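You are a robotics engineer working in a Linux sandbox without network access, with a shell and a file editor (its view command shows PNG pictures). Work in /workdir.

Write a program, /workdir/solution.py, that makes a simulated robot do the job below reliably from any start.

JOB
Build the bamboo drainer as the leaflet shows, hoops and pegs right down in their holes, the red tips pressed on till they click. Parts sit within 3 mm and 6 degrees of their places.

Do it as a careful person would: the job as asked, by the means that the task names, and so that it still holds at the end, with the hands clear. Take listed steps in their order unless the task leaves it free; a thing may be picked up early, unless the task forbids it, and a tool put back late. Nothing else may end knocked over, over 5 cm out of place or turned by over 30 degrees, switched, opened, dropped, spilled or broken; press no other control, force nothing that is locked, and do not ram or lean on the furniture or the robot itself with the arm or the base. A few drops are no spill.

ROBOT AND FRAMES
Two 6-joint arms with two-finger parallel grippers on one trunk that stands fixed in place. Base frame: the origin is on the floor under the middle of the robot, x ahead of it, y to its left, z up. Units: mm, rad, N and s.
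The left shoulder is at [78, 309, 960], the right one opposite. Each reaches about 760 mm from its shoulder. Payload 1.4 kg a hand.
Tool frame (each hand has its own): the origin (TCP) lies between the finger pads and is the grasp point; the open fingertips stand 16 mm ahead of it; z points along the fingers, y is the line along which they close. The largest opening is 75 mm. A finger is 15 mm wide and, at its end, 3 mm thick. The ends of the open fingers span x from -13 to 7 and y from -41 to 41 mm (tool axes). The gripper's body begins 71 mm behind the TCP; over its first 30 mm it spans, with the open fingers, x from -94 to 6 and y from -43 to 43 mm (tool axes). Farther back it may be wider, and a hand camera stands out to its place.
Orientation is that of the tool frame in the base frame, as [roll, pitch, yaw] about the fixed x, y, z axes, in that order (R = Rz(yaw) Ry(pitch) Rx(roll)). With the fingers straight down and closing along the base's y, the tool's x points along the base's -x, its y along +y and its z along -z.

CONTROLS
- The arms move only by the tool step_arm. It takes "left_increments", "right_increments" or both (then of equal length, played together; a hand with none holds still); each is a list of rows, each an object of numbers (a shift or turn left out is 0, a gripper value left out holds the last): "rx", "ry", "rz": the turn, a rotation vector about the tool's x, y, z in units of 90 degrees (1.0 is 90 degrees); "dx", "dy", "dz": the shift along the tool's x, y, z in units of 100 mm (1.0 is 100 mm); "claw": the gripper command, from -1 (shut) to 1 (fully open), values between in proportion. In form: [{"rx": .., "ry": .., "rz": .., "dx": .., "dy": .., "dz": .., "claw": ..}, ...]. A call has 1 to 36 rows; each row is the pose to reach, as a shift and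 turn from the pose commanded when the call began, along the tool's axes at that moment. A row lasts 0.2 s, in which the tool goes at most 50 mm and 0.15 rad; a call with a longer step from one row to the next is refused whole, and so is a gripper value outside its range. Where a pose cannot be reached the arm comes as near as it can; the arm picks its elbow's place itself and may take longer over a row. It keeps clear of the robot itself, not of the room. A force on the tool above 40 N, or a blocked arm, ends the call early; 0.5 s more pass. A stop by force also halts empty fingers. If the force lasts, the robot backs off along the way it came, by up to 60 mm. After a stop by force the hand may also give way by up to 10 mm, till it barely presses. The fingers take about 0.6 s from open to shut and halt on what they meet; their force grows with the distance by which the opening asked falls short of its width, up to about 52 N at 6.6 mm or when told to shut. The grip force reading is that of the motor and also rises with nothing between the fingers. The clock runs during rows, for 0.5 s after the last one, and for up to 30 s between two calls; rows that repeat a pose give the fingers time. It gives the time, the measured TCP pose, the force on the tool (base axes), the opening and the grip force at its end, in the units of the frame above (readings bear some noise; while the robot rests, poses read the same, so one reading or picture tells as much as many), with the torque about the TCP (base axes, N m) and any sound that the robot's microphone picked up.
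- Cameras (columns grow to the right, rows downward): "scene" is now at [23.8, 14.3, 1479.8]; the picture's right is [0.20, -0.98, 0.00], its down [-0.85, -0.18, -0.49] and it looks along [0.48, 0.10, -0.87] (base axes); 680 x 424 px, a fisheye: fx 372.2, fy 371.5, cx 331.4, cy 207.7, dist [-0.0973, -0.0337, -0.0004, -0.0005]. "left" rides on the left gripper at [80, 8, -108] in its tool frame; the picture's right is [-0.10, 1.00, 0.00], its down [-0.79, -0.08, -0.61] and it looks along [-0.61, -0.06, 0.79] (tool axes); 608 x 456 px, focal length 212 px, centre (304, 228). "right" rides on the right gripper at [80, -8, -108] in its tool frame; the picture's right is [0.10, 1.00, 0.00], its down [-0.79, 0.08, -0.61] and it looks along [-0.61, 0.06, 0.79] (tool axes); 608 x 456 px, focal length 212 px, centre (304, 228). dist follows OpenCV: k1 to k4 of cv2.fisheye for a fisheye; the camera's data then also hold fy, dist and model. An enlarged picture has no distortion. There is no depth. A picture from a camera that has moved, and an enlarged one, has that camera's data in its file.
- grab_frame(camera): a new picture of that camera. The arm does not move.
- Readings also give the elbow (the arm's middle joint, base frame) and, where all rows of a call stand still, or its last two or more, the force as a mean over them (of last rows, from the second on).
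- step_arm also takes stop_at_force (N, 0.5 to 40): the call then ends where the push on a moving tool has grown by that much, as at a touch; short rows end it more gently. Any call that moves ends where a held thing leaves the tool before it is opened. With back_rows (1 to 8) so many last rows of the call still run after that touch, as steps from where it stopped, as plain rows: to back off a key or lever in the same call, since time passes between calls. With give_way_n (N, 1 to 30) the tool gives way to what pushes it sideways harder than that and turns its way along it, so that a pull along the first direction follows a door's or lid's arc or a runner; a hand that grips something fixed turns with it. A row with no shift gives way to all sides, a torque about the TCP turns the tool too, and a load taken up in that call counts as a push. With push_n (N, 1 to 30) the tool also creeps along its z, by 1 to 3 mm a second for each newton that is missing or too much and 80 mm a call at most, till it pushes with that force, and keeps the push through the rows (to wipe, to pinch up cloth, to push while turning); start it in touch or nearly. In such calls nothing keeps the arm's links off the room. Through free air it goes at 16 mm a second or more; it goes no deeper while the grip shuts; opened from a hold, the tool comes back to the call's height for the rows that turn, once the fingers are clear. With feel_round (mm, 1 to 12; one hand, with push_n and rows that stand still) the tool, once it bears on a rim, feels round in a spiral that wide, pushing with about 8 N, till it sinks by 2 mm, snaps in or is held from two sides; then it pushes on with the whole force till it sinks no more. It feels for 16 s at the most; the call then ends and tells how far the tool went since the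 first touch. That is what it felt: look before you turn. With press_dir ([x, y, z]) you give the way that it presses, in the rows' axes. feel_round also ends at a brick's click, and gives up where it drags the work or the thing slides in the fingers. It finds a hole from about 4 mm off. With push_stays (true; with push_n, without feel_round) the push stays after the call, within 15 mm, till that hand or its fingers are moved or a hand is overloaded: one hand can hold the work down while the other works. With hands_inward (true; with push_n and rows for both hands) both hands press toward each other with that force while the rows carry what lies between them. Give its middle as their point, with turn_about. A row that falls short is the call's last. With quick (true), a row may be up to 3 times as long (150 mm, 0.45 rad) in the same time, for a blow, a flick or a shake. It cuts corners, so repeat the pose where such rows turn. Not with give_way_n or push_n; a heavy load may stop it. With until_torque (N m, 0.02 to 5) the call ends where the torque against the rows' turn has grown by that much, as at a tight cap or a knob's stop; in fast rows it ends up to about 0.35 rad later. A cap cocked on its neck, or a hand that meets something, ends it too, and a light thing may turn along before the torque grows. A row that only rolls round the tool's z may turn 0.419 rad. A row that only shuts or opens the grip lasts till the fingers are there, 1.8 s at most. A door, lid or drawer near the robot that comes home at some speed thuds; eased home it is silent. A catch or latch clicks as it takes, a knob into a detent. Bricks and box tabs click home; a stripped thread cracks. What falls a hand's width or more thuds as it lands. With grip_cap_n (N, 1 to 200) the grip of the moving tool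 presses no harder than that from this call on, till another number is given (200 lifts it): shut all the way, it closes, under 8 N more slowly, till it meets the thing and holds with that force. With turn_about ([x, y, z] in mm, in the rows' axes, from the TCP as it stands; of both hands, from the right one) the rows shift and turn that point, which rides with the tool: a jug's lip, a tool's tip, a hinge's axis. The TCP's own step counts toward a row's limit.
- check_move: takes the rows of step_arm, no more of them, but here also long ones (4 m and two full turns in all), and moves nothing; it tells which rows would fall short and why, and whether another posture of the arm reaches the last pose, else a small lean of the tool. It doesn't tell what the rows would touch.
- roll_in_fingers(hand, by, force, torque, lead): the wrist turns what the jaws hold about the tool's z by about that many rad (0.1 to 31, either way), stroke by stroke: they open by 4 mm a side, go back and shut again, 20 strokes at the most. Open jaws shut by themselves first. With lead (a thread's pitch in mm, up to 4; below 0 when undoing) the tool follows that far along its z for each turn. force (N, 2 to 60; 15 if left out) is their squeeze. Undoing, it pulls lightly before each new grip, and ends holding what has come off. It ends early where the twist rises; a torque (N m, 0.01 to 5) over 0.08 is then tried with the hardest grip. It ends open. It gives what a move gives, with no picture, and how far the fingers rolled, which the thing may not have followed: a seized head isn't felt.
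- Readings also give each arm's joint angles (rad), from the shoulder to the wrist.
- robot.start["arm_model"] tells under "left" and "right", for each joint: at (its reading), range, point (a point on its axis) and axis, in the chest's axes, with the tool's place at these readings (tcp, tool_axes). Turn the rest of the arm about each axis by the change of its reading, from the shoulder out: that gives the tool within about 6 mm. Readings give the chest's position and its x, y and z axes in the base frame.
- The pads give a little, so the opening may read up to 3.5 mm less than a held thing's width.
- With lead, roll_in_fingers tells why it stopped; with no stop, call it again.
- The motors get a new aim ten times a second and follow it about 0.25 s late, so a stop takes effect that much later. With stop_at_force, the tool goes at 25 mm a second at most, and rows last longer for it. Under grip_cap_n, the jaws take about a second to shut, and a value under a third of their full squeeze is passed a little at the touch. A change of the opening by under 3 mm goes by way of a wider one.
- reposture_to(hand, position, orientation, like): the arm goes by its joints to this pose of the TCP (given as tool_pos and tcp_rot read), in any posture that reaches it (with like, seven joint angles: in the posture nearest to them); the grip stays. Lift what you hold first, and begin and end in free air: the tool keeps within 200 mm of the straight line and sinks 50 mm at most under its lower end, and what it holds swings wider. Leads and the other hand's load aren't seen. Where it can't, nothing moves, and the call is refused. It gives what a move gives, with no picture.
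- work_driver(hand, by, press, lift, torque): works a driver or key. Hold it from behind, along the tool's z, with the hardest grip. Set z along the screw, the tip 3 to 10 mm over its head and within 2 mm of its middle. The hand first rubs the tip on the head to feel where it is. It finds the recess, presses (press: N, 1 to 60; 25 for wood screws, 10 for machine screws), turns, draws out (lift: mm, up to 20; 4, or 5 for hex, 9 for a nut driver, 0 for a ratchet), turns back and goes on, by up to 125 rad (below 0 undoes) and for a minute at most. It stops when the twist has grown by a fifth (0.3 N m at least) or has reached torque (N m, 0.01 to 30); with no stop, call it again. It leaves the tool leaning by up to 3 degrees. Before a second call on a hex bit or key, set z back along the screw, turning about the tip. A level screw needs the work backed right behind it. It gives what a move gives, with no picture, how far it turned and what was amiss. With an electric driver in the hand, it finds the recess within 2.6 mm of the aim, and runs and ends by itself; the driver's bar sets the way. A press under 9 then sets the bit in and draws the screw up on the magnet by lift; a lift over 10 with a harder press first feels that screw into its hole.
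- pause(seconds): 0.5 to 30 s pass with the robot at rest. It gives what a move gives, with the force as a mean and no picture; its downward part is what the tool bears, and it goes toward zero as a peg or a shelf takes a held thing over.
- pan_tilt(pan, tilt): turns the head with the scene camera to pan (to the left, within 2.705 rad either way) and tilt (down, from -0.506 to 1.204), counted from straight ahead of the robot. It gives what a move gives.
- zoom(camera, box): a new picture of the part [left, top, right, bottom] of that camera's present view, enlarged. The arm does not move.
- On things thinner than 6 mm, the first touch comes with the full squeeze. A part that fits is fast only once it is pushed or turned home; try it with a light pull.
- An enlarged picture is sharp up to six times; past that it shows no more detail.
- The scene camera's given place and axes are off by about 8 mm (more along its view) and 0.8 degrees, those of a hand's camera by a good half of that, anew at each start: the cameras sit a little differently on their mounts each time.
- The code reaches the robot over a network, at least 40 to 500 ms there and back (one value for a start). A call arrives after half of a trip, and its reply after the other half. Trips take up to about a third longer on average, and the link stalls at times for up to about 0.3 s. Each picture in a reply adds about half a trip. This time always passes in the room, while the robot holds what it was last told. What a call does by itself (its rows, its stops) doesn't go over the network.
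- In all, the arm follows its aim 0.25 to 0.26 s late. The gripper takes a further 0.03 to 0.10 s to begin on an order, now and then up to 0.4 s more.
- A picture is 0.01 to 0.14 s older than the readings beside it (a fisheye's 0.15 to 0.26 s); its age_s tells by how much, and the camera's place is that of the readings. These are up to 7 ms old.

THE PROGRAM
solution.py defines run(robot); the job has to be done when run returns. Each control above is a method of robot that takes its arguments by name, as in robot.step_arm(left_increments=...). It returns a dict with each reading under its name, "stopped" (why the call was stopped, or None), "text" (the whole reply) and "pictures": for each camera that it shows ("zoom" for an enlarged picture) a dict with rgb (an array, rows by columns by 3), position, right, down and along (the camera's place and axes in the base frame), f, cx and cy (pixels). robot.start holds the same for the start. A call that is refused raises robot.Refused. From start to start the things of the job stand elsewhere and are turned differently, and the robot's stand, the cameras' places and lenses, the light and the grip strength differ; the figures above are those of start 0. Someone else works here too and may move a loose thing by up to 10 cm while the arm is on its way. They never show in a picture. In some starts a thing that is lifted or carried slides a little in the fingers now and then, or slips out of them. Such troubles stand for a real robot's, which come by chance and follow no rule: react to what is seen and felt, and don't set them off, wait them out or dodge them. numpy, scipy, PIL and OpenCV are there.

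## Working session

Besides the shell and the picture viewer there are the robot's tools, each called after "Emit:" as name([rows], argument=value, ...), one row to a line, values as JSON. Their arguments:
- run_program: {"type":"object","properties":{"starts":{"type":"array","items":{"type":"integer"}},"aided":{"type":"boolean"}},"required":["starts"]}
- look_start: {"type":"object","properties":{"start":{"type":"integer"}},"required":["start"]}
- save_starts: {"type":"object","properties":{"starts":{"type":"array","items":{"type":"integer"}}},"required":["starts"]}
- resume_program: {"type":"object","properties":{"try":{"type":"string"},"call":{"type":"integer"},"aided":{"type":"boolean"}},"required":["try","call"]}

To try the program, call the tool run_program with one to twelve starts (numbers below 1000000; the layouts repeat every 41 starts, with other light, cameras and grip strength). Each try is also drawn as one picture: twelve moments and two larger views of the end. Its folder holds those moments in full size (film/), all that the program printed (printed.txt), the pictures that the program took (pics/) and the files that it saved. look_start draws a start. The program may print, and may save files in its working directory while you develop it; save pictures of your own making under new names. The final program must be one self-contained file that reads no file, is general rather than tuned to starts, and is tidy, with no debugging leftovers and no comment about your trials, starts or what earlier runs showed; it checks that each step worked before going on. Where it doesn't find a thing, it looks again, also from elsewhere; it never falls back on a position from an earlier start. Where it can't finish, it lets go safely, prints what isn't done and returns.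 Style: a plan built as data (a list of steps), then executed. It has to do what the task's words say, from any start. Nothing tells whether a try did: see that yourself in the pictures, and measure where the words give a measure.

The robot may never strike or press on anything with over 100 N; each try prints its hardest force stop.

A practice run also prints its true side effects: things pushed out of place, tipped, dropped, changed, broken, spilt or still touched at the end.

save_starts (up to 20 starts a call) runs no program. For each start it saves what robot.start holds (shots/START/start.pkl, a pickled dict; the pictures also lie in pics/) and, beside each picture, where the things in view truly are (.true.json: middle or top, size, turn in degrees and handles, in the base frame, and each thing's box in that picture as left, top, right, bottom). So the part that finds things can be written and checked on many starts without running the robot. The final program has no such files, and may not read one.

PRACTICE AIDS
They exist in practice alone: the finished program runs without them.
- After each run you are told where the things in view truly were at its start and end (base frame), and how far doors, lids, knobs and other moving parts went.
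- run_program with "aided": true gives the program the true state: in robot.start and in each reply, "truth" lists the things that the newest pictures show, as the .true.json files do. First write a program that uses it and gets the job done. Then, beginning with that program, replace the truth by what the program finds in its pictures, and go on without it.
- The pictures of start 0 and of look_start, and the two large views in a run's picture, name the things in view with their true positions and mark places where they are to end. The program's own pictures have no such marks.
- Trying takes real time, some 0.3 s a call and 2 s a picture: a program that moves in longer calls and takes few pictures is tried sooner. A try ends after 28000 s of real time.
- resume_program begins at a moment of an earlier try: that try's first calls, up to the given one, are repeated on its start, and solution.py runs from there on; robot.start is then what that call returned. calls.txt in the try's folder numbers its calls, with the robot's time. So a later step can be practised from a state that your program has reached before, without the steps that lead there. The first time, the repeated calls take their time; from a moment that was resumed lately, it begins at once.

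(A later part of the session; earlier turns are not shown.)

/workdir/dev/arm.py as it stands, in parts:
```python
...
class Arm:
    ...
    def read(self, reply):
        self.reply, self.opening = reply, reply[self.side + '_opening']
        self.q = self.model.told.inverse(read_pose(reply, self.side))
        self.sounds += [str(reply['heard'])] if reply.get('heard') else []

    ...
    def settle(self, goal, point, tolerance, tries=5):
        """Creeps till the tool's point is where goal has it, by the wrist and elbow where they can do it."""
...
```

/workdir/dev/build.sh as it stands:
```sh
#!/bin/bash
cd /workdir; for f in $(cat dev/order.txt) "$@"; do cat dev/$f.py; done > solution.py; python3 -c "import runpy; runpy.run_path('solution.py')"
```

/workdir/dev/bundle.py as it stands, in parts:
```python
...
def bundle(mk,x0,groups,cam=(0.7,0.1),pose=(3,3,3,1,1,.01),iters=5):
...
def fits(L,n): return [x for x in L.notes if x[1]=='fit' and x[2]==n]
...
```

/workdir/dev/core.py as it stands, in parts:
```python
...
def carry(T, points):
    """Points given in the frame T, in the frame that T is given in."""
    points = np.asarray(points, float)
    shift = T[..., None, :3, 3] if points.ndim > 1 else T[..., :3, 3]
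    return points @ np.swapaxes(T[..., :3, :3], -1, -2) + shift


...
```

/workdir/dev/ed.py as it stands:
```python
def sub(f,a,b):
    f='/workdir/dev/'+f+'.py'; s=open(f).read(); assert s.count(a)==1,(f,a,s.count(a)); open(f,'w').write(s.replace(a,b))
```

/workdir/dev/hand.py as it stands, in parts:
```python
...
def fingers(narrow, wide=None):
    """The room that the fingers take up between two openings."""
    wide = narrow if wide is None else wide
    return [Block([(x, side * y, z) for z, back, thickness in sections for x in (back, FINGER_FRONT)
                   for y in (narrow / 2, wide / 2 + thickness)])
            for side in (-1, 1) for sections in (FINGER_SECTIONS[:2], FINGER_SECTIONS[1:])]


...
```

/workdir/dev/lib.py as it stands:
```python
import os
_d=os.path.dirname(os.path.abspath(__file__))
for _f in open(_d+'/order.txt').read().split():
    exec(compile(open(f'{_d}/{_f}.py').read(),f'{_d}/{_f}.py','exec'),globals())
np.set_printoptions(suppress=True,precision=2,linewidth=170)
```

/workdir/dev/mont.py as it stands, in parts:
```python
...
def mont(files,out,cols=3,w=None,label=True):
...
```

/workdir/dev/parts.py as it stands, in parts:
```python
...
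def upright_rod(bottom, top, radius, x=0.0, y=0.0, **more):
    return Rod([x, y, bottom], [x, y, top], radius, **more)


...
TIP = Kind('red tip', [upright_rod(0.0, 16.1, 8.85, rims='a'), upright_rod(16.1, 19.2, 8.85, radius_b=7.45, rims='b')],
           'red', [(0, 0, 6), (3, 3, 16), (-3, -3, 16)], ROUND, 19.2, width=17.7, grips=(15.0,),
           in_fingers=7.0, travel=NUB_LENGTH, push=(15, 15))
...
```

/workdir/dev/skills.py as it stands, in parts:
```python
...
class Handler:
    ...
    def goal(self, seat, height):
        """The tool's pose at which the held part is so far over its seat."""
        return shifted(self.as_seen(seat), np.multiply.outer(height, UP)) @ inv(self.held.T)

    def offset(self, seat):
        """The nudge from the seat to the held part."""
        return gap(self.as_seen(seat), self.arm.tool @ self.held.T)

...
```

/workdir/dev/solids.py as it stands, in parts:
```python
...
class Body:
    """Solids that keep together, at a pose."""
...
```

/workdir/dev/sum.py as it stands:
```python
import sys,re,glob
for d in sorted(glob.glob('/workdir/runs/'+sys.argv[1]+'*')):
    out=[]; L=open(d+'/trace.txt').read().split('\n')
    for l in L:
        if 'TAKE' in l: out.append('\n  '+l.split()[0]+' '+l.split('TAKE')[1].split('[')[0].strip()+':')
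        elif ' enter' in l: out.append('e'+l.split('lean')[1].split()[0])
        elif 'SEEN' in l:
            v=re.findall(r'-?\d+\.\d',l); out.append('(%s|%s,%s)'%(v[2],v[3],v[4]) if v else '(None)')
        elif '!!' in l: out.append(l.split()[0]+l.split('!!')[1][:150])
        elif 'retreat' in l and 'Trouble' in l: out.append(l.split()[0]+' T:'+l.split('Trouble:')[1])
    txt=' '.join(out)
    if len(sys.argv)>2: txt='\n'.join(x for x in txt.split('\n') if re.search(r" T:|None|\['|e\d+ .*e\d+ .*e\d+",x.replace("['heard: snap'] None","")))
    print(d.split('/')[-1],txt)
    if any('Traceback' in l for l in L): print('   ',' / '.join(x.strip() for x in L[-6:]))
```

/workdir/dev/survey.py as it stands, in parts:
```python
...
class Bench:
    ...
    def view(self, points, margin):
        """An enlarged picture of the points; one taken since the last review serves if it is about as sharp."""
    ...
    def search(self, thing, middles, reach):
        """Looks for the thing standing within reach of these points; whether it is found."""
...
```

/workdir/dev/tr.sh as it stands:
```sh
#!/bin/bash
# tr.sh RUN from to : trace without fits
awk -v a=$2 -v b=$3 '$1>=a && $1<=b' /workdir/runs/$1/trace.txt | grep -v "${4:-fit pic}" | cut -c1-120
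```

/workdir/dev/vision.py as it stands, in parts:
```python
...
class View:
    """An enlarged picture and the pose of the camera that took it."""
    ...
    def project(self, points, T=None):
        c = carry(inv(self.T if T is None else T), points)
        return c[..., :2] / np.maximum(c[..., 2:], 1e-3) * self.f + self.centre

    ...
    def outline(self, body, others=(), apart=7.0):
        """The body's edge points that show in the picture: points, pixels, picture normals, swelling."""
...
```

Emit:
run_program(starts=[5,0,1,2], aided=true)

```text
start 5: the program ran to its end; ended at 1460 s after 1037 calls; force stops 0; side effects: drainer tip1 is still touched; picture: runs/021_start5/film.png
truly, at the start (base frame, mm): drainer base middle [422.0, 27.0, 758.0], turned -23.0 degrees; tall plate hoop middle [358.0, 356.0, 801.0], turned -75.0 degrees; tall plate hoop middle [380.0, 271.0, 801.0], turned -75.0 degrees; low plate hoop middle [347.0, 399.0, 783.0], turned -75.0 degrees; low plate hoop middle [369.0, 314.0, 783.0], turned -75.0 degrees; cutlery cup middle [438.0, 421.0, 805.0], turned 111.0 degrees; cup divider middle [505.0, 326.0, 815.0], turned -75.0 degrees; long cup peg middle [484.0, -258.0, 810.0], turned -85.0 degrees; long cup peg middle [489.0, -328.0, 810.0], turned -85.0 degrees; short cup peg middle [419.0, -263.0, 790.0], turned -85.0 degrees; short cup peg middle [425.0, -333.0, 790.0], turned -85.0 degrees; peg tip middle [339.0, -239.0, 770.0], turned 110.0 degrees; peg tip middle [360.0, -338.0, 770.0], turned 95.0 degrees; peg tip middle [289.0, -266.0, 770.0], turned 94.0 degrees; peg tip middle [308.0, -342.0, 770.0], turned 95.0 degrees; hoop packing middle [421.0, 350.0, 750.0], turned -75.0 degrees
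truly, at the end (base frame, mm): drainer base middle [422.0, 27.0, 758.0], turned -23.0 degrees; tall plate hoop middle [325.0, 69.0, 805.0], turned 157.0 degrees; tall plate hoop middle [297.0, 81.0, 805.0], turned 157.0 degrees; low plate hoop middle [383.0, 44.0, 787.0], turned 157.0 degrees; low plate hoop middle [354.0, 57.0, 787.0], turned 157.0 degrees; cutlery cup middle [536.0, -21.0, 810.0], turned 108.0 degrees; cup divider middle [537.0, -22.0, 824.0], turned -114.0 degrees; long cup peg middle [447.0, 73.0, 814.0], turned -44.0 degrees; long cup peg middle [508.0, 47.0, 814.0], turned -52.0 degrees; short cup peg middle [469.0, -45.0, 794.0], turned 106.0 degrees; short cup peg middle [407.0, -19.0, 794.0], turned -24.0 degrees; peg tip middle [337.0, -239.0, 770.0], turned 110.0 degrees; peg tip middle [244.0, -491.0, 1160.0], turned 127.0 degrees; peg tip middle [287.0, -266.0, 770.0], turned 94.0 degrees; peg tip middle [307.0, -342.0, 770.0], turned 95.0 degrees
Step 8: the red tip does not go into its place.
Step 8: the red tip does not go into its place.
Step 8: the red tip does not go into its place.
<run_path>.Trouble: gave up

start 0: the program ran to its end; ended at 1356 s after 1008 calls; force stops 0; side effects: drainer tip1 is still touched; picture: runs/021_start0/film.png
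truly, at the start (base frame, mm): drainer base middle [499.0, -68.0, 758.0], turned 95.0 degrees; tall plate hoop middle [504.0, 266.0, 801.0], turned -85.0 degrees; tall plate hoop middle [511.0, 178.0, 801.0], turned -85.0 degrees; low plate hoop middle [500.0, 310.0, 783.0], turned -85.0 degrees; low plate hoop middle [507.0, 222.0, 783.0], turned -85.0 degrees; cutlery cup middle [636.0, 300.0, 805.0], turned -85.0 degrees; cup divider middle [674.0, 231.0, 815.0], turned 85.0 degrees; long cup peg middle [591.0, -359.0, 810.0], turned -99.0 degrees; long cup peg middle [581.0, -428.0, 810.0], turned -99.0 degrees; short cup peg middle [527.0, -349.0, 790.0], turned -99.0 degrees; short cup peg middle [517.0, -418.0, 790.0], turned -99.0 degrees; peg tip middle [463.0, -339.0, 770.0], turned 81.0 degrees; peg tip middle [452.0, -408.0, 770.0], turned 81.0 degrees; peg tip middle [405.0, -299.0, 770.0], turned -86.0 degrees; peg tip middle [377.0, -402.0, 770.0], turned 131.0 degrees; peg packing middle [502.0, -381.0, 750.0], turned -99.0 degrees
truly, at the end (base frame, mm): drainer base middle [500.0, -68.0, 758.0], turned 95.0 degrees; tall plate hoop middle [513.0, -208.0, 805.0], turned -85.0 degrees; tall plate hoop middle [509.0, -174.0, 805.0], turned -85.0 degrees; low plate hoop middle [503.0, -110.0, 787.0], turned -85.0 degrees; low plate hoop middle [506.0, -142.0, 787.0], turned -85.0 degrees; cutlery cup middle [486.0, 55.0, 810.0], turned -118.0 degrees; cup divider middle [487.0, 54.0, 824.0], turned 6.0 degrees; long cup peg middle [441.0, -1.0, 814.0], turned -45.0 degrees; long cup peg middle [447.0, -68.0, 814.0], turned -55.0 degrees; short cup peg middle [541.0, 8.0, 794.0], turned -27.0 degrees; short cup peg middle [547.0, -59.0, 794.0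], turned -45.0 degrees; peg tip middle [460.0, -338.0, 770.0], turned 81.0 degrees; peg tip middle [244.0, -471.0, 1127.0], turned 30.0 degrees; peg tip middle [402.0, -297.0, 770.0], turned -86.0 degrees; peg tip middle [374.0, -400.0, 770.0], turned 131.0 degrees
Step 8: the hand does not see the red tip where it was.
Step 8: the red tip does not go into its place.
Step 8: the red tip does not go into its place.
<run_path>.Trouble: gave up

start 1: the program ran to its end; ended at 1699 s after 1013 calls; force stops 0; side effects: drainer tip1 is still touched; picture: runs/021_start1/film.png
truly, at the start (base frame, mm): drainer base middle [487.0, -4.0, 758.0], turned 42.0 degrees; tall plate hoop middle [435.0, 306.0, 801.0], turned -87.0 degrees; tall plate hoop middle [440.0, 218.0, 801.0], turned -87.0 degrees; low plate hoop middle [433.0, 350.0, 783.0], turned -87.0 degrees; low plate hoop middle [437.0, 262.0, 783.0], turned -87.0 degrees; cutlery cup middle [596.0, 329.0, 805.0], turned 62.0 degrees; cup divider middle [573.0, 246.0, 815.0], turned -87.0 degrees; long cup peg middle [569.0, -325.0, 810.0], turned -101.0 degrees; long cup peg middle [555.0, -394.0, 810.0], turned -101.0 degrees; short cup peg middle [492.0, -382.0, 790.0], turned -101.0 degrees; peg tip middle [428.0, -389.0, 770.0], turned -98.0 degrees; peg tip middle [426.0, -291.0, 770.0], turned 16.0 degrees; peg tip middle [377.0, -360.0, 770.0], turned 79.0 degrees; peg packing middle [479.0, -344.0, 750.0], turned -101.0 degrees; hoop packing middle [496.0, 287.0, 750.0], turned -87.0 degrees
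truly, at the end (base frame, mm): drainer base middle [487.0, -4.0, 758.0], turned 42.0 degrees; tall plate hoop middle [384.0, -96.0, 805.0], turned -138.0 degrees; tall plate hoop middle [406.0, -76.0, 805.0], turned -138.0 degrees; low plate hoop middle [456.0, -32.0, 787.0], turned -138.0 degrees; low plate hoop middle [432.0, -53.0, 787.0], turned -138.0 degrees; cutlery cup middle [579.0, 80.0, 810.0], turned 34.0 degrees; cup divider middle [579.0, 79.0, 824.0], turned -138.0 degrees; long cup peg middle [457.0, 38.0, 814.0], turned -59.0 degrees; long cup peg middle [506.0, 83.0, 814.0], turned -78.0 degrees; short cup peg middle [523.0, -37.0, 794.0], turned -48.0 degrees; short cup peg middle [573.0, 8.0, 794.0], turned -105.0 degrees; peg tip middle [465.0, -284.0, 770.0], turned 114.0 degrees; peg tip middle [251.0, -489.0, 1142.0], turned -80.0 degrees; peg tip middle [421.0, -291.0, 770.0], turned 16.0 degrees; peg tip middle [373.0, -359.0, 770.0], turned 79.0 degrees
Step 8: the red tip does not go into its place.
Step 8: the red tip does not go into its place.
Step 8: the red tip does not go into its place.
<run_path>.Trouble: gave up

start 2: the program ran to its end; ended at 1834 s after 1095 calls; force stops 0; side effects: drainer tip1 is still touched; picture: runs/021_start2/film.png
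truly, at the start (base frame, mm): drainer base middle [431.0, 0.0, 758.0], turned -174.0 degrees; tall plate hoop middle [338.0, 257.0, 801.0], turned -80.0 degrees; tall plate hoop middle [353.0, 170.0, 801.0], turned -80.0 degrees; low plate hoop middle [331.0, 301.0, 783.0], turned -80.0 degrees; low plate hoop middle [345.0, 214.0, 783.0], turned -80.0 degrees; cutlery cup middle [473.0, 326.0, 805.0], turned -64.0 degrees; cup divider middle [458.0, 218.0, 815.0], turned 3.0 degrees; long cup peg middle [473.0, -320.0, 810.0], turned -83.0 degrees; long cup peg middle [482.0, -390.0, 810.0], turned -83.0 degrees; short cup peg middle [409.0, -329.0, 790.0], turned -83.0 degrees; short cup peg middle [418.0, -398.0, 790.0], turned -83.0 degrees; peg tip middle [347.0, -309.0, 770.0], turned 22.0 degrees; peg tip middle [379.0, -420.0, 770.0], turned 73.0 degrees; peg tip middle [293.0, -343.0, 770.0], turned 97.0 degrees; peg tip middle [302.0, -413.0, 770.0], turned 97.0 degrees; hoop packing middle [401.0, 246.0, 750.0], turned -80.0 degrees
truly, at the end (base frame, mm): drainer base middle [431.0, 0.0, 758.0], turned -174.0 degrees; tall plate hoop middle [570.0, 15.0, 805.0], turned -174.0 degrees; tall plate hoop middle [536.0, 11.0, 805.0], turned -174.0 degrees; low plate hoop middle [506.0, 8.0, 787.0], turned -174.0 degrees; low plate hoop middle [472.0, 5.0, 787.0], turned -174.0 degrees; cutlery cup middle [307.0, -15.0, 810.0], turned -128.0 degrees; cup divider middle [308.0, -16.0, 824.0], turned -84.0 degrees; long cup peg middle [432.0, -52.0, 814.0], turned -34.0 degrees; long cup peg middle [365.0, -60.0, 814.0], turned -15.0 degrees; short cup peg middle [421.0, 47.0, 794.0], turned -18.0 degrees; short cup peg middle [354.0, 40.0, 794.0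], turned -42.0 degrees; peg tip middle [421.0, 47.0, 844.0], turned -109.0 degrees; peg tip middle [245.0, -487.0, 1132.0], turned 54.0 degrees; peg tip middle [292.0, -343.0, 770.0], turned 98.0 degrees; peg tip middle [354.0, 40.0, 843.0], turned -95.0 degrees; peg packing middle [393.0, -363.0, 750.0], turned -82.0 degrees
Step 8: the red tip does not go into its place.
Step 8: the red tip does not go into its place.
Step 8: the red tip does not go into its place.
<run_path>.Trouble: gave up
```

```bash
cd /workdir; python3 dev/sum.py 021 | cut -c1-170
```

```text
021_start0 
  75 tall hoop: e51 (1.0|1.5,-0.3) (-0.4|1.8,0.1) 
  122 tall hoop: e44 (-1.0|2.0,0.1) (-1.1|0.1,-0.1) 
  172 low hoop: e40 (0.3|1.9,0.5) (0.2|1.7,0.1) 
  225 low hoop: e32 e32 e32 e32 (1.7|-0.5,0.0) (1.0|2.4,0.4) (-0.1|-0.3,-0.1) 
  327 cup: e31 (0.5|-0.1,-0.1) (-0.1|0.2,0.0) 
  369 divider: e40 e40 (-0.2|0.8,0.1) (0.3|-0.0,0.4) 
  432 long peg: e21 e20 (-1.2|-0.2,0.1) (0.5|0.6,-0.2) 
  487 long peg: e21 e21 (-0.8|0.1,0.2) (-0.1|0.0,0.2) 
  538 short peg: e31 e31 (-0.5|-0.6,0.3) (-0.4|-0.7,-0.1) 
  602 short peg: e26 e25 (-1.1|-0.4,-0.1) (-0.0|0.1,-0.5) 
  659 red tip: 665 T: the hand does not see the red tip where it was 
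  670 red tip: e30 e31 e31 e31 e31 e31 e31 e31 845 T: the red tip does not go into its place e30 e31 e30 e30 e29 e30 e30 e29 1007 T: the red tip does not go into its plac
    ~~~~~~~~~^^^^^^^^^^^^^^^^^^^ / File "solution.py", line 1550, in carry_out / raise Trouble('gave up') / <run_path>.Trouble: gave up /  / 
021_start1 
  72 tall hoop: e19 (0.6|0.3,0.6) (-0.7|-0.2,0.0) 
  116 tall hoop: e22 (-0.0|0.3,0.3) (-0.6|1.6,-1.8) 
  159 low hoop: e22 (0.1|0.3,0.1) (0.1|-0.0,0.1) 
  201 low hoop: e21 (0.4|0.7,-0.4) (0.5|-0.0,-0.0) 
  244 cup: e29 (0.1|-0.0,-0.3) (0.1|0.0,-0.1) 
  285 divider: e39 (0.2|0.1,0.2) (0.3|-0.0,0.0) 
  333 long peg: e35 (-1.2|0.1,0.1) (-0.3|-0.2,-0.2) 
  371 long peg: e26 e26 (-1.0|0.3,-0.1) (0.1|0.5,-0.5) 
  426 short peg: e35 e35 e36 e36 (-0.3|0.0,-0.5) (-0.0|-0.1,-0.6) 
  523 short peg: e21 (-0.2|0.4,-0.3) (-0.3|-0.3,-0.0) 
  563 red tip: e34 e34 609 ['stopped in row 3 (right hand): the arm was blocked; the commanded pose is now the measured one'] stopped in row 3 (right hand): the arm was b
    ~~~~~~~~~^^^^^^^^^^^^^^^^^^^ / File "solution.py", line 1550, in carry_out / raise Trouble('gave up') / <run_path>.Trouble: gave up /  / 
021_start2 
  96 tall hoop: e31 (4.9|-0.0,1.3) 145 ['stopped in row 1 (left hand): the arm was blocked; the commanded pose is now the measured one'] stopped in row 1 (left hand): the
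  159 tall hoop: e25 (-0.4|-0.2,0.8) (-2.0|-0.3,-0.0) 
  209 low hoop: e23 (-0.6|-0.2,2.1) (0.3|-0.6,2.5) 
  256 low hoop: e19 (-0.2|0.6,0.3) (-0.3|0.4,-0.0) 
  310 cup: e10 (-0.3|-0.1,-0.1) (-0.5|-0.2,0.2) 
  353 divider: e15 (-0.2|0.5,-0.0) (0.3|0.0,0.5) 
  394 long peg: e1 (-0.4|0.5,0.4) (-0.8|0.0,-0.0) 
  437 long peg: e12 (-1.0|0.3,-0.5) (-0.5|-0.2,0.3) 
  480 short peg: e5 e6 e6 (-2.3|0.2,-0.5) (-0.1|0.6,-0.2) 
  558 short peg: e10 (0.5|-0.1,0.9) (-1.2|-0.3,0.6) 
  598 red tip: e6 633 ['heard: snap'] None (0.6|-0.4,-1.8) 
  645 red tip: e1 677 ['heard: snap'] None (-4.9|-0.1,0.4) 
  687 red tip: e9 e11 e10 e10 e10 e10 e10 e10 834 T: the red tip does not go into its place e8 e9 e9 e10 e9 e9 e9 e9 965 T: the red tip does not go into its place e7 e8 e
    ~~~~~~~~~^^^^^^^^^^^^^^^^^^^ / File "solution.py", line 1550, in carry_out / raise Trouble('gave up') / <run_path>.Trouble: gave up /  / 
021_start5 
  69 tall hoop: e6 e7 e7 (-0.8|0.5,0.9) (-0.1|-0.1,0.1) 
  138 tall hoop: e6 e7 (-0.9|0.8,1.6) (0.2|0.6,1.9) 
  202 low hoop: e11 (0.1|0.0,0.2) (-1.6|-0.7,-2.0) 
  243 low hoop: e9 (0.5|-0.5,-0.3) (-0.6|0.0,-0.0) 
  284 cup: e35 (0.2|0.3,-0.3) (0.1|-0.0,-0.1) 
  322 divider: e39 (0.4|0.5,-0.5) (0.4|0.3,-0.3) 
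  368 long peg: e31 e31 e31 (-1.4|-0.7,1.2) (-1.2|-0.4,0.4) 
  435 long peg: e26 (-0.2|0.7,-0.5) (0.0|-0.2,0.2) 
  477 short peg: e6 (0.5|-1.1,-0.4) (-1.0|-0.3,0.1) 
  524 short peg: e1 e1 (0.1|0.6,0.3) (0.2|0.3,0.3) 
  582 red tip: e34 e35 e34 e34 678 ['stopped in row 1 (right hand): the arm was blocked; the commanded pose is now the measured one'] stopped in row 1 (right hand): the a
    ~~~~~~~~~^^^^^^^^^^^^^^^^^^^ / File "solution.py", line 1550, in carry_out / raise Trouble('gave up') / <run_path>.Trouble: gave up /  / 
```

```bash
cd /workdir; dev/tr.sh 021_start0 670 722 XXX | cut -c1-110; echo; dev/tr.sh 021_start2 687 725 XXX | cut -c1-110
```

```text
670 TAKE red tip [539 -404 765] lean 30
672    fit pic 183 solids 2 sup 0.81 n 73 moved [0.4 1.6 -0.0][-0.2 0.0 -0.0]
674    fit pic 184 solids 2 sup 0.96 n 67 moved [-0.4 -0.9 -0.6][-0.1 0.2 0.0]
676    fit pic 185 solids 2 sup 0.97 n 79 moved [-0.3 0.2 -1.0][-0.0 0.1 0.0]
676   settle True [-0.7 1.0 1.4][0.0 -0.1 0.1]
678   settle True [0.7 -0.0 -1.5][0.0 -0.5 0.1]
679   opening 16.8 grip 51.8
682    fit pic 186 solids 2 sup 0.81 n 70 moved [4.8 -0.5 -1.0][-0.4 -3.3 0.0]
682    fit pic 186 solids 2 sup 0.93 n 71 moved [9.9 -1.0 -4.0][0.1 0.8 0.0]
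682 FIT (71.65, -47.85, 69.0)
684    fit pic 187 solids 2 sup 0.94 n 26 moved [-0.0 -0.1 0.0][0.1 -0.1 0.0]
684    fit pic 187 solids 2 sup 0.95 n 26 moved [-0.2 -0.4 0.3][1.2 -0.6 -0.1]
684    fit pic 187 solids 91 sup 0.74 n 491 moved [1.1 2.5 -0.9][0.2 0.2 0.3]
684   look  ERR [3.0 6.5 -4.3] tilt true 1 mine 1
686    fit pic 188 solids 2 sup 0.97 n 33 moved [-0.1 -0.1 0.1][0.3 -0.2 0.0]
686    fit pic 188 solids 2 sup 0.97 n 33 moved [-0.5 -0.7 0.5][1.0 -0.6 -0.1]
686    fit pic 188 solids 91 sup 0.67 n 464 moved [1.0 -0.6 -0.1][0.1 -0.1 0.0]
686   look  ERR [2.2 6.1 -3.2] tilt true 0 mine 0
688    fit pic 189 solids 2 sup 0.97 n 29 moved [-0.0 -0.0 -0.1][-0.0 0.0 0.0]
688    fit pic 189 solids 2 sup 0.98 n 29 moved [0.1 0.2 -0.3][-0.0 0.2 -0.0]
688    fit pic 189 solids 91 sup 0.70 n 461 moved [-0.2 -1.2 -0.7][-0.0 0.1 0.0]
688   look  ERR [2.5 6.7 -4.4] tilt true 0 mine 1
688  enter lean 30 [-0.1 2.1 19.5][0.2 0.1 0.3]
690   settle True [-0.4 0.2 0.3][-0.1 0.2 0.1]
691    fit pic 190 solids 2 sup 0.96 n 58 moved [0.1 0.2 -0.1][-0.2 0.2 0.0]
691    fit pic 190 solids 2 sup 0.96 n 58 moved [0.3 0.4 -0.2][-0.3 0.4 -0.0]
691    fit pic 190 solids 5 sup 0.87 n 85 moved [-0.5 -1.9 0.9][0.1 0.0 -0.0]
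691   look [-0.5 2.3 14.8][-0.4 0.5 0.2] ERR [3.1 7.9 -5.1] tilt true 1 mine 1
694   settle True [-0.4 -0.3 -1.0][-0.6 0.4 0.2]
695    fit pic 191 solids 2 sup 0.95 n 60 moved [0.0 0.0 -0.0][-0.0 0.0 0.0]
695    fit pic 191 solids 2 sup 0.95 n 59 moved [0.0 0.0 -0.0][-0.1 0.0 0.0]
695    fit pic 191 solids 5 sup 0.88 n 80 moved [0.4 -0.4 1.4][0.0 -0.1 0.0]
695   look [-1.7 -0.1 12.8][-0.7 0.6 0.3] ERR [4.0 7.7 -5.0] tilt true 1 mine 1
696   settle True [-0.3 -0.3 1.5][-0.7 0.6 0.0]
697   wriggle [1.1 -0.7 2.3][0.2 -0.4 -0.2] F [5 2 0]
698   bear 0.0 [1.2 0.3 1.6][0.2 -0.7 -0.1] F [-2 -2 -2]
699   bear 3.0 [-2.3 -3.0 1.0][-0.3 0.3 -0.1] F [2 -0 1]
700   bear 6.0 [-4.2 -2.7 -0.6][-0.5 0.6 -0.2] F [-2 -1 3]
701   bear 6.0 [-3.4 -3.6 -0.7][-0.3 0.7 -0.2] F [-7 -3 3]
702   bear 9.0 [-2.6 -1.5 -1.8][-0.2 0.4 -0.2] F [-3 -2 6]
703   bear 9.0 [-1.5 -0.4 -1.9][-0.1 0.3 -0.1] F [-2 -2 7]
704   bear 12.0 [-0.6 -0.8 -3.0][-0.1 0.3 -0.1] F [1 -0 10]
705   bear 12.0 [-0.4 -0.8 -3.3][-0.1 0.3 -0.2] F [-3 -2 10]
706   bear 15.0 [-0.5 -0.2 -4.7][-0.1 0.3 -0.1] F [-3 -2 13]
707   bear 15.0 [-0.4 0.3 -4.8][-0.1 0.3 -0.1] F [-3 -3 15]
708   bear 0.0 [5.8 2.0 2.2][1.0 -1.6 -0.1] F [-1 1 1]
709   go [1.0 -1.2 9.4][0.2 -0.2 -0.1] F [0 0 -2]
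709  enter lean 31 [1.0 -1.2 9.4][0.2 -0.2 -0.1]
711   settle True [0.8 0.3 0.3][0.1 -0.4 0.3]
712    fit pic 192 solids 2 sup 0.96 n 58 moved [0.0 0.0 0.0][-0.0 0.0 0.0]
712    fit pic 192 solids 2 sup 0.96 n 58 moved [0.1 0.1 -0.0][-0.1 0.1 -0.0]
712    fit pic 192 solids 5 sup 0.88 n 85 moved [-1.8 0.9 0.4][0.1 0.0 0.0]
712   look [2.0 -0.8 15.2][-0.1 -0.4 0.3] ERR [4.6 8.8 -5.6] tilt true 1 mine 0
717   settle False [-0.4 0.7 -1.3][0.3 0.2 1.0]
718    fit pic 193 solids 2 sup 0.97 n 58 moved [0.0 0.0 -0.0][0.0 0.0 0.0]
718    fit pic 193 solids 2 sup 0.97 n 58 moved [0.1 0.1 -0.1][0.0 0.1 -0.0]
718    fit pic 193 solids 5 sup 0.91 n 81 moved [-0.3 0.2 0.0][0.0 -0.0 0.0]
718   look [-0.9 0.6 13.8][0.2 0.2 1.0] ERR [4.7 9.2 -6.0] tilt true 1 mine 1
720   settle True [0.8 0.8 0.2][0.5 0.1 0.8]
721   wriggle [-0.7 1.1 0.4][0.3 0.0 0.2] F [2 1 2]
722   bear 0.0 [2.7 2.2 0.1][0.8 -0.6 0.1] F [-6 -3 1]

687 TAKE red tip [365 -417 761] lean 10
689    fit pic 203 solids 2 sup 0.92 n 49 moved [0.0 1.2 0.3][-0.1 -0.2 -0.0]
691    fit pic 204 solids 2 sup 0.93 n 61 moved [-0.6 -0.5 -0.1][-0.1 0.3 -0.0]
693    fit pic 205 solids 2 sup 0.94 n 84 moved [-0.6 -0.1 -0.6][0.0 0.3 0.0]
693   settle True [1.4 -0.3 0.8][0.0 -0.7 0.1]
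695   settle True [-1.0 0.6 -0.4][0.2 0.1 0.1]
696   opening 16.8 grip 54.0
699    fit pic 206 solids 2 sup 0.87 n 60 moved [2.8 -0.9 -3.3][-0.4 -1.6 0.0]
699    fit pic 206 solids 2 sup 0.94 n 61 moved [5.4 -1.6 -6.1][-0.1 -0.4 -0.0]
699 FIT (4.65, 52.15, 109.0)
701    fit pic 207 solids 2 sup 0.96 n 22 moved [-0.2 -0.2 0.2][0.2 -0.2 -0.0]
701    fit pic 207 solids 2 sup 0.97 n 22 moved [-0.7 -0.6 0.9][1.0 -0.7 -0.0]
701    fit pic 207 solids 95 sup 0.77 n 688 moved [-1.1 0.7 -0.2][0.3 -0.1 0.2]
701   look  ERR [5.9 3.8 -7.1] tilt true 0 mine 0
703    fit pic 208 solids 2 sup 0.96 n 25 moved [-0.1 -0.1 0.2][0.2 -0.2 0.0]
703    fit pic 208 solids 2 sup 0.97 n 25 moved [-0.5 -0.4 0.7][0.6 -0.6 -0.0]
703    fit pic 208 solids 95 sup 0.79 n 635 moved [0.4 0.2 -0.4][0.1 -0.0 -0.1]
703   look  ERR [5.2 3.3 -5.9] tilt true 1 mine 0
703  enter lean 9 [-1.3 -1.6 22.9][-0.4 0.3 0.1]
705   settle True [-0.3 -0.3 -0.4][-0.0 0.1 0.1]
706    fit pic 209 solids 2 sup 0.97 n 50 moved [0.0 0.0 0.0][-0.0 0.1 -0.0]
706    fit pic 209 solids 2 sup 0.97 n 50 moved [0.1 0.0 -0.0][-0.0 0.2 -0.0]
706    fit pic 209 solids 5 sup 0.92 n 99 moved [0.2 -0.0 0.2][0.2 -0.2 -0.0]
706   look [-0.8 -0.3 14.3][-0.4 0.3 0.1] ERR [4.6 3.7 -6.5] tilt true 0 mine 0
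708   settle True [0.5 0.1 1.9][-0.2 0.1 0.1]
709   wriggle [1.0 2.1 2.0][0.2 -0.1 -0.0] F [0 1 -1]
710   bear 0.0 [1.7 1.5 0.8][0.4 -0.3 -0.1] F [3 2 2]
711   bear 0.0 [1.4 1.5 0.6][0.5 -0.4 -0.1] F [4 4 3]
712   bear 3.0 [1.1 1.5 0.2][0.4 -0.6 0.1] F [3 2 5]
713   bear 6.0 [-0.2 1.7 -0.7][0.3 -0.4 0.3] F [-0 0 7]
714   bear 9.0 [-0.5 0.8 -1.5][0.2 -0.2 0.2] F [-3 -2 6]
715   bear 12.0 [-0.1 1.0 -1.9][0.4 -0.2 0.2] F [-0 1 12]
716   bear 15.0 [-0.4 1.1 -2.4][0.3 -0.1 0.2] F [0 0 14]
717   bear 0.0 [0.3 2.2 0.5][0.5 -0.4 0.2] F [-5 -4 -2]
718   go [2.7 1.4 20.1][0.6 -0.5 0.1] F [-3 -2 -2]
718  enter lean 11 [2.7 1.4 20.1][0.6 -0.5 0.1]
723   settle False [1.4 0.5 3.3][0.4 -0.3 0.2]
724    fit pic 210 solids 2 sup 0.97 n 50 moved [0.1 0.1 -0.1][0.1 -0.0 -0.0]
724    fit pic 210 solids 2 sup 0.97 n 50 moved [0.3 0.2 -0.4][0.1 0.1 -0.0]
724    fit pic 210 solids 5 sup 0.88 n 112 moved [0.4 -1.9 -0.4][-0.2 0.1 0.0]
724   look [0.7 2.3 18.6][0.5 -0.5 0.2] ERR [5.0 4.1 -6.2] tilt true 1 mine 1
```

```bash
cd /workdir; cat > dev/t6.py <<'E'
import sys; sys.path.insert(0,'dev')
from lib import *; from logs import Log; from mont import mont
ims=[]
for run,n in (('021_start0',186),('021_start2',206)):
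    L=Log('runs/'+run); fs=[x for x in L.notes if x[1]=='fit' and x[2]==n]; view=View(L.pic(n),fs[0][7]); 
    for T in (None,fs[0][6],fs[1][5]):
        im=cv2.resize((255*(view.rgb/255.)**.6).astype(np.uint8),None,fx=2,fy=2,interpolation=cv2.INTER_CUBIC)
        c=(view.project(carry(fs[1][5],[0,0,10.]))*2).astype(int)
        if T is not None:
            for p in view.outline(Body(TIP.solids,T),[])[1]*2: cv2.circle(im,(int((p[0]-.5)*8),int((p[1]-.5)*8)),10,(0,255,0),-1,cv2.LINE_AA,3)
        ims.append(im[c[1]-230:c[1]+230,c[0]-210:c[0]+210])
mont(ims,'/tmp/a.png',3,420,False)
E
python3 dev/t6.py
```

```text
(no output)
```

View /tmp/a.png

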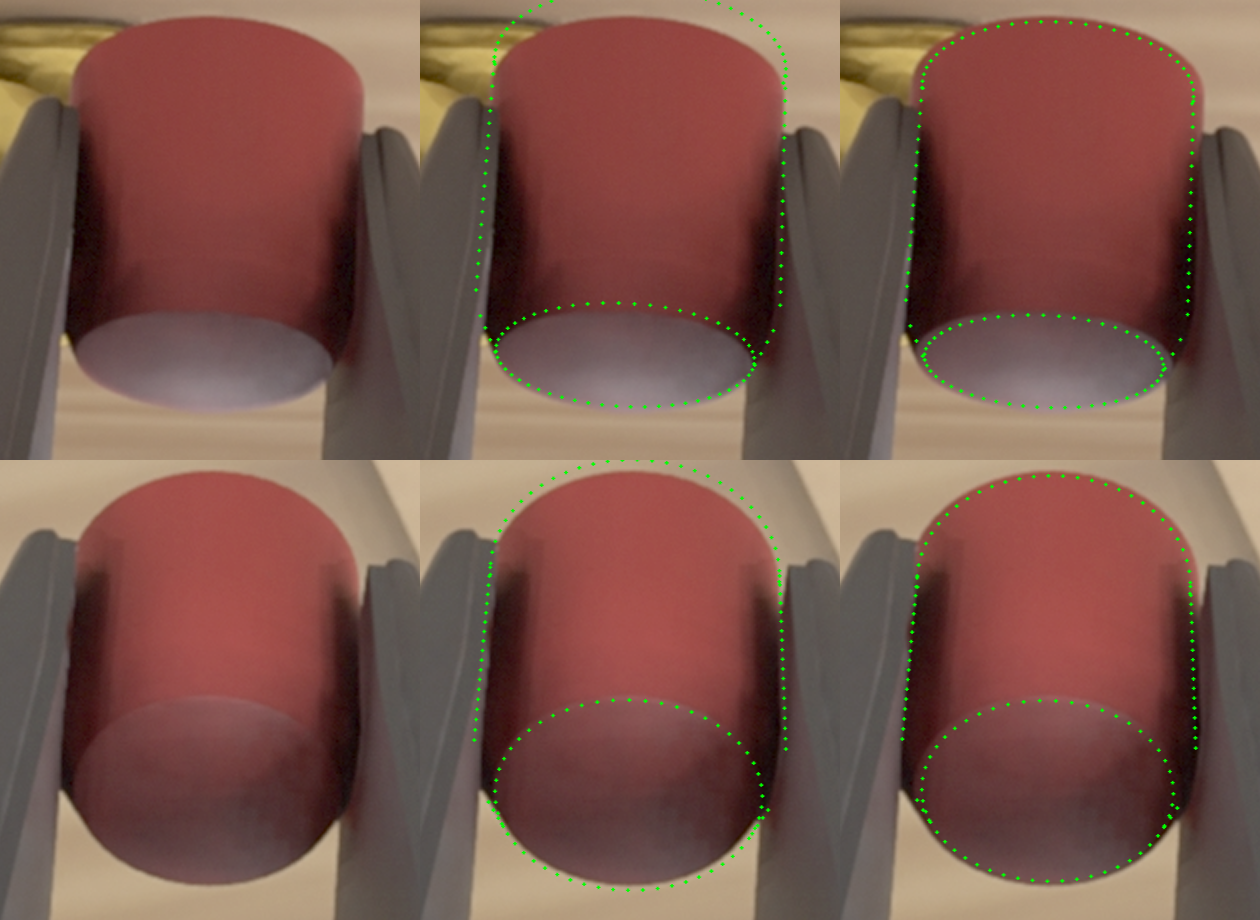

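```bash
cd /workdir; cat > dev/bundle3.py <<'E'
import sys; sys.path.insert(0,'dev')
from bundle import *
import re
mk=lambda x:[upright_rod(x[4],x[2],x[0],rims='a'),upright_rod(x[2],19.2,x[0],radius_b=x[1],rims='b')]
Gp=[];Gh=[]
for run in ('021_start0','021_start1','021_start2','021_start5'):
    L=Log('runs/'+run); tr=open('runs/'+run+'/trace.txt').read().split('\n')
    for i,l in enumerate(tr):
        if 'TAKE red' in l:
            ns=[]
            for m in tr[i+1:i+12]:
                if 'FIT' in m or 'retreat' in m: break
                if 'fit pic' in m: ns.append(int(re.search(r'pic (\d+)',m)[1]))
            if len(ns)<4: continue
            T=fits(L,ns[-3])[0][5]
            Gp.append([(View(L.pic(n),fits(L,n)[0][7]),T,[]) for n in ns[-4:-2]])
            f=fits(L,ns[-1])[0]; c=[x for x in L.notes if x[1]=='ctx' and x[2]==ns[-1]][0]
            Gh.append([(View(L.pic(ns[-1]),f[7]),f[6],[Body(fingers(c[5]-2,c[5]+1),c[4])])])
for G in (Gp,Gh):
    x=[8.85,7.4,16.1,0,1.2]
    for k in range(2): x=bundle(mk,x,G,pose=(2,2,1.5,1,1,.01),iters=6)
E
OMP_NUM_THREADS=1 python3 dev/bundle3.py
```

```text
Traceback (most recent call last):
  File "/workdir/dev/bundle3.py", line 21, in <module>
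    for k in range(2): x=bundle(mk,x,G,pose=(2,2,1.5,1,1,.01),iters=6)
                         ~~~~~~^^^^^^^^^^^^^^^^^^^^^^^^^^^^^^^^^^^^^^^
  File "/workdir/dev/bundle.py", line 14, in bundle
    pts,pix,nor=view.outline(body,others,apart=4.0)
    ^^^^^^^^^^^
ValueError: too many values to unpack (expected 3)
```

```bash
cd /workdir; sed -i 's/pts,pix,nor=view.outline/pts,pix,nor,_=view.outline/' dev/bundle.py; OMP_NUM_THREADS=1 python3 dev/bundle3.py
```

```text
[ 8.92  7.5  16.2  -0.28  1.24] +- [0.02 0.02 0.06 0.14 0.04] sup [0.84 0.96 0.85 0.94 0.92 0.93 0.93 0.94 0.95 0.95 0.6  0.95]
[[1.3, -0.2, -0.4], [0.6, -1.4, -0.5], [0.3, 0.1, -1.1], [0.6, -0.0, -0.8], [1.0, -0.2, -0.9], [0.1, -0.8, 0.2]]
[ 8.95  7.53 16.23 -0.33  1.15] +- [0.02 0.02 0.06 0.18 0.04] sup [0.7  0.96 0.84 0.94 0.92 0.93 0.93 0.94 0.95 0.95 0.55 0.95]
[[1.4, -0.3, -0.5], [0.8, -1.9, -0.8], [0.3, -0.0, -1.5], [0.8, -0.1, -1.3], [1.3, -0.3, -1.3], [0.2, -1.1, -0.0]]
[ 8.75  7.41 16.38 -0.93  1.31] +- [0.02 0.02 0.08 0.29 0.06] sup [0.91 0.3  0.21 0.95 0.95 0.6 ]
[[0.3, -0.1, 0.1], [0.1, -0.7, -0.1], [-0.3, -0.4, -0.5], [-0.8, 0.2, 0.0], [-0.1, -0.0, -0.1], [-1.0, 1.9, 0.3]]
[ 8.74  7.4  16.38 -0.76  1.35] +- [0.02 0.02 0.08 0.17 0.05] sup [0.91 0.3  0.22 0.95 0.95 0.6 ]
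[[0.1, -0.1, 0.2], [0.1, -0.7, -0.0], [-0.4, -0.4, -0.6], [-0.9, 0.2, 0.2], [-0.3, 0.0, -0.0], [-1.1, 2.0, 0.4]]
```

```bash
cd /workdir; cat > dev/err.py <<'E'
import sys,re,glob,collections
rows=collections.defaultdict(list)
for d in sorted(glob.glob('/workdir/runs/'+sys.argv[1]+'*')):
    k=None
    for l in open(d+'/trace.txt'):
        if 'TAKE' in l: k=l.split('TAKE')[1].split('[')[0].strip(); n=0; err=None
        elif ' enter' in l: n+=1; lean=l.split('lean')[1].split()[0]
        elif 'ERR' in l and n==1 and err is None: err=l.split('ERR')[1].strip(); rows[k].append(cur:=[d[-2:].strip('t'),lean,err.replace('tilt true ','t').replace(' mine ','/'),1])
        if ' enter' in l and err is not None: cur[3]=n
for k,v in rows.items(): print(k,'; '.join('s%s L%s %s x%d'%tuple(r) for r in v))
E
python3 dev/err.py 021; dev/tr.sh 021_start2 96 150 XXX | grep -v "fit pic" | cut -c1-110 | head -48
```

```text
tall hoop s0 L51 [1.4 0.2 -1.6] t1/1 x1; s0 L44 [1.3 0.9 -1.5] t0/0 x1; s1 L19 [-0.8 -0.2 -2.1] t1/1 x1; s1 L22 [-0.5 0.5 -1.7] t1/0 x1; s2 L31 [0.1 1.5 -1.6] t1/1 x1; s2 L25 [0.2 0.8 -1.8] t1/1 x1; s5 L6 [0.6 -1.1 -1.4] t1/1 x3; s5 L6 [-0.7 -0.6 -1.0] t1/1 x2
low hoop s0 L40 [0.4 0.7 -1.4] t0/0 x1; s0 L32 [-0.1 0.7 -1.8] t0/0 x4; s1 L22 [-0.0 -0.1 -0.7] t1/0 x1; s1 L21 [-0.3 0.2 -0.8] t1/0 x1; s2 L23 [0.1 0.8 -2.1] t1/1 x1; s2 L19 [0.1 -0.3 -1.8] t1/1 x1; s5 L11 [-0.4 -1.0 -1.0] t1/0 x1; s5 L9 [0.0 -1.1 -1.4] t1/1 x1
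cup s0 L31 [-0.1 -2.3 -0.4] t0/0 x1; s1 L29 [1.8 -1.6 -0.8] t0/0 x1; s2 L10 [1.5 -2.7 -1.8] t1/1 x1; s5 L35 [2.1 -0.5 -0.9] t0/0 x1
divider s0 L40 [-1.7 -1.7 -0.9] t0/0 x2; s1 L39 [-0.2 0.0 -0.1] t0/0 x1; s2 L15 [1.7 -0.9 -1.7] t1/1 x1; s5 L39 [0.4 0.8 -0.6] t0/0 x1
long peg s0 L21 [-1.3 -0.3 -0.9] t0/0 x2; s0 L21 [-0.0 -0.4 -0.4] t0/1 x2; s1 L35 [0.3 0.5 -0.7] t0/0 x1; s1 L26 [0.8 1.4 -1.2] t1/1 x2; s2 L1 [1.3 0.2 -0.1] t1/1 x1; s2 L12 [2.5 1.1 -1.2] t1/1 x1; s5 L31 [0.6 1.4 -1.1] t1/1 x3; s5 L26 [0.5 0.9 -0.8] t1/0 x1
short peg s0 L31 [-2.2 0.8 0.2] t1/1 x2; s0 L26 [-0.5 0.9 -0.2] t1/1 x2; s1 L35 [-0.1 0.1 -0.1] t1/0 x4; s1 L21 [-0.3 -0.3 -0.1] t1/0 x1; s2 L5 [-0.9 0.0 -3.1] t0/1 x3; s2 L10 [2.3 -0.7 -1.8] t1/0 x1; s5 L6 [1.3 -0.4 -3.7] t1/1 x1; s5 L1 [0.2 -0.4 -0.6] t1/0 x2
red tip s0 L30 [3.1 7.9 -5.1] t1/1 x16; s1 L34 [5.9 4.7 -4.2] t1/0 x24; s2 L6 [-0.7 -0.0 -1.9] t1/0 x1; s2 L1 [-0.2 1.3 -5.1] t2/1 x1; s2 L9 [4.6 3.7 -6.5] t0/0 x24; s5 L34 [6.0 6.5 -4.1] t1/1 x24
 96 TAKE tall hoop [319 257 745] lean 32
100   settle True [-0.4 -1.1 0.6][0.2 -0.0 -0.2]
101   settle True [-0.3 -1.1 1.1][0.2 -0.3 0.0]
102   opening 4.8 grip 54.3
105 FIT (-138.15, 0.0, -18.0)
107   look  ERR [0.4 2.2 -2.1] tilt true 4 mine 4
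109   look  ERR [-0.2 1.9 -1.9] tilt true 1 mine 1
111   look  ERR [0.6 1.3 -1.7] tilt true 1 mine 1
111  enter lean 31 [-1.0 -0.4 30.1][0.1 0.2 -0.3]
115   settle True [-0.1 -0.7 -0.3][-0.0 0.1 -0.0]
116   look [-0.3 0.0 24.3][0.3 0.1 -0.1] ERR [0.1 1.5 -1.6] tilt true 1 mine 1
117   settle True [-0.8 0.5 -1.2][0.3 0.2 -0.0]
118   wriggle [1.4 1.5 14.1][0.0 -0.1 0.3] F [2 -2 0]
119   bear 0.0 [1.7 0.3 10.4][-0.1 -0.3 0.2] F [1 -1 1]
120   bear 0.0 [0.7 -0.1 7.5][-0.1 -0.2 0.1] F [2 -2 1]
121   bear 0.0 [0.7 0.2 6.5][-0.1 -0.2 0.1] F [-3 1 0]
122   bear 0.0 [0.7 -0.7 6.8][-0.0 -0.3 0.0] F [2 -1 -0]
123   bear 3.0 [-1.7 0.3 1.8][0.1 0.3 0.1] F [0 1 -0]
124   bear 3.0 [-1.3 1.3 -2.0][0.2 0.5 0.1] F [2 0 4]
125   bear 3.0 [-1.7 -0.2 -1.8][0.2 0.4 0.0] F [4 -2 5]
126   bear 6.0 [5.0 0.7 -3.6][0.0 -1.0 0.5] F [4 -2 8]
127   bear 6.0 [4.6 -0.1 -3.9][0.0 -1.0 0.3] F [2 -1 7]
128   bear 0.0 [6.8 1.4 1.3][0.1 -1.3 0.4] F [4 -1 -0]
131   settle False [1.9 0.1 3.5][-0.3 -0.2 0.0]
133   look [0.4 -2.8 3.8][-0.6 1.1 -0.4] ERR [0.7 -0.6 -3.1] tilt true 1 mine 1
133  SEEN tall hoop [-0.6 -0.2 4.9][-0.0 1.3 -0.1]
134   bear 0.0 [-1.1 -3.5 -2.1][-0.6 0.8 -0.5] F [6 -2 0]
135   bear 0.0 [-0.4 -3.6 -2.2][-0.7 0.2 -0.4] F [6 -3 2]
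136   bear 3.0 [-1.3 -3.7 -3.3][-0.8 0.1 -0.4] F [-2 1 2]
137   bear 3.0 [-1.1 -3.5 -3.2][-0.7 -0.0 -0.3] F [0 1 2]
138   bear 6.0 [-2.2 -1.9 -4.5][-0.5 0.3 -0.3] F [-4 2 4]
139   bear 6.0 [-1.8 -1.6 -4.6][-0.6 0.3 -0.3] F [-4 2 5]
140   bear 9.0 [-3.9 -2.3 -5.6][-0.3 0.7 -0.3] F [-3 3 6]
141   bear 9.0 [-3.0 -2.5 -5.2][-0.4 0.5 -0.4] F [-0 1 8]
142   bear 12.0 [-3.9 -0.5 -6.6][-0.1 0.8 -0.2] F [-0 1 12]
143   bear 12.0 [-3.7 -1.1 -6.6][-0.2 0.7 -0.2] F [-2 1 13]
144   bear 15.0 [-4.4 0.2 -7.9][0.1 0.7 -0.1] F [-2 2 15]
145   !! ['stopped in row 1 (left hand): the arm was blocked; the commanded pose is now the measured one'] sto
146   bear 0.0 [4.3 -0.7 3.4][-0.2 -0.6 0.1] F [-4 3 -1]
149   settle False [-0.0 0.1 -0.2][0.1 0.2 0.1]
150   look [-0.7 0.7 4.0][0.3 -0.0 0.1] ERR [0.5 0.9 -1.8] tilt true 0 mine 1
150  SEEN tall hoop [-0.4 0.0 1.1][1.1 0.2 -0.1]
```

```bash
cd /workdir/dev; python3 - <<'E'
from ed import sub
sub('parts',"""[upright_rod(0.0, 16.1, 8.85, rims='a'), upright_rod(16.1, 19.2, 8.85, radius_b=7.45, rims='b')]""",
 """[upright_rod(0.0, 1.25, 7.6), upright_rod(1.25, 16.3, 8.88, rims='a'),
                       upright_rod(16.3, 19.2, 8.88, radius_b=7.48, rims='b')]""")
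sub('skills',"self.arm.settle(self.goal(seat, self.offset(seat)[2]), self.kind","self.arm.settle(self.goal(seat, self.offset(seat)[2] - 1.0), self.kind")
sub('dbg',"[0, 0, 6.5]","[0, 0, 7]")
E
cd ..; dev/build.sh rec dbg
```

```text
(no output)
```

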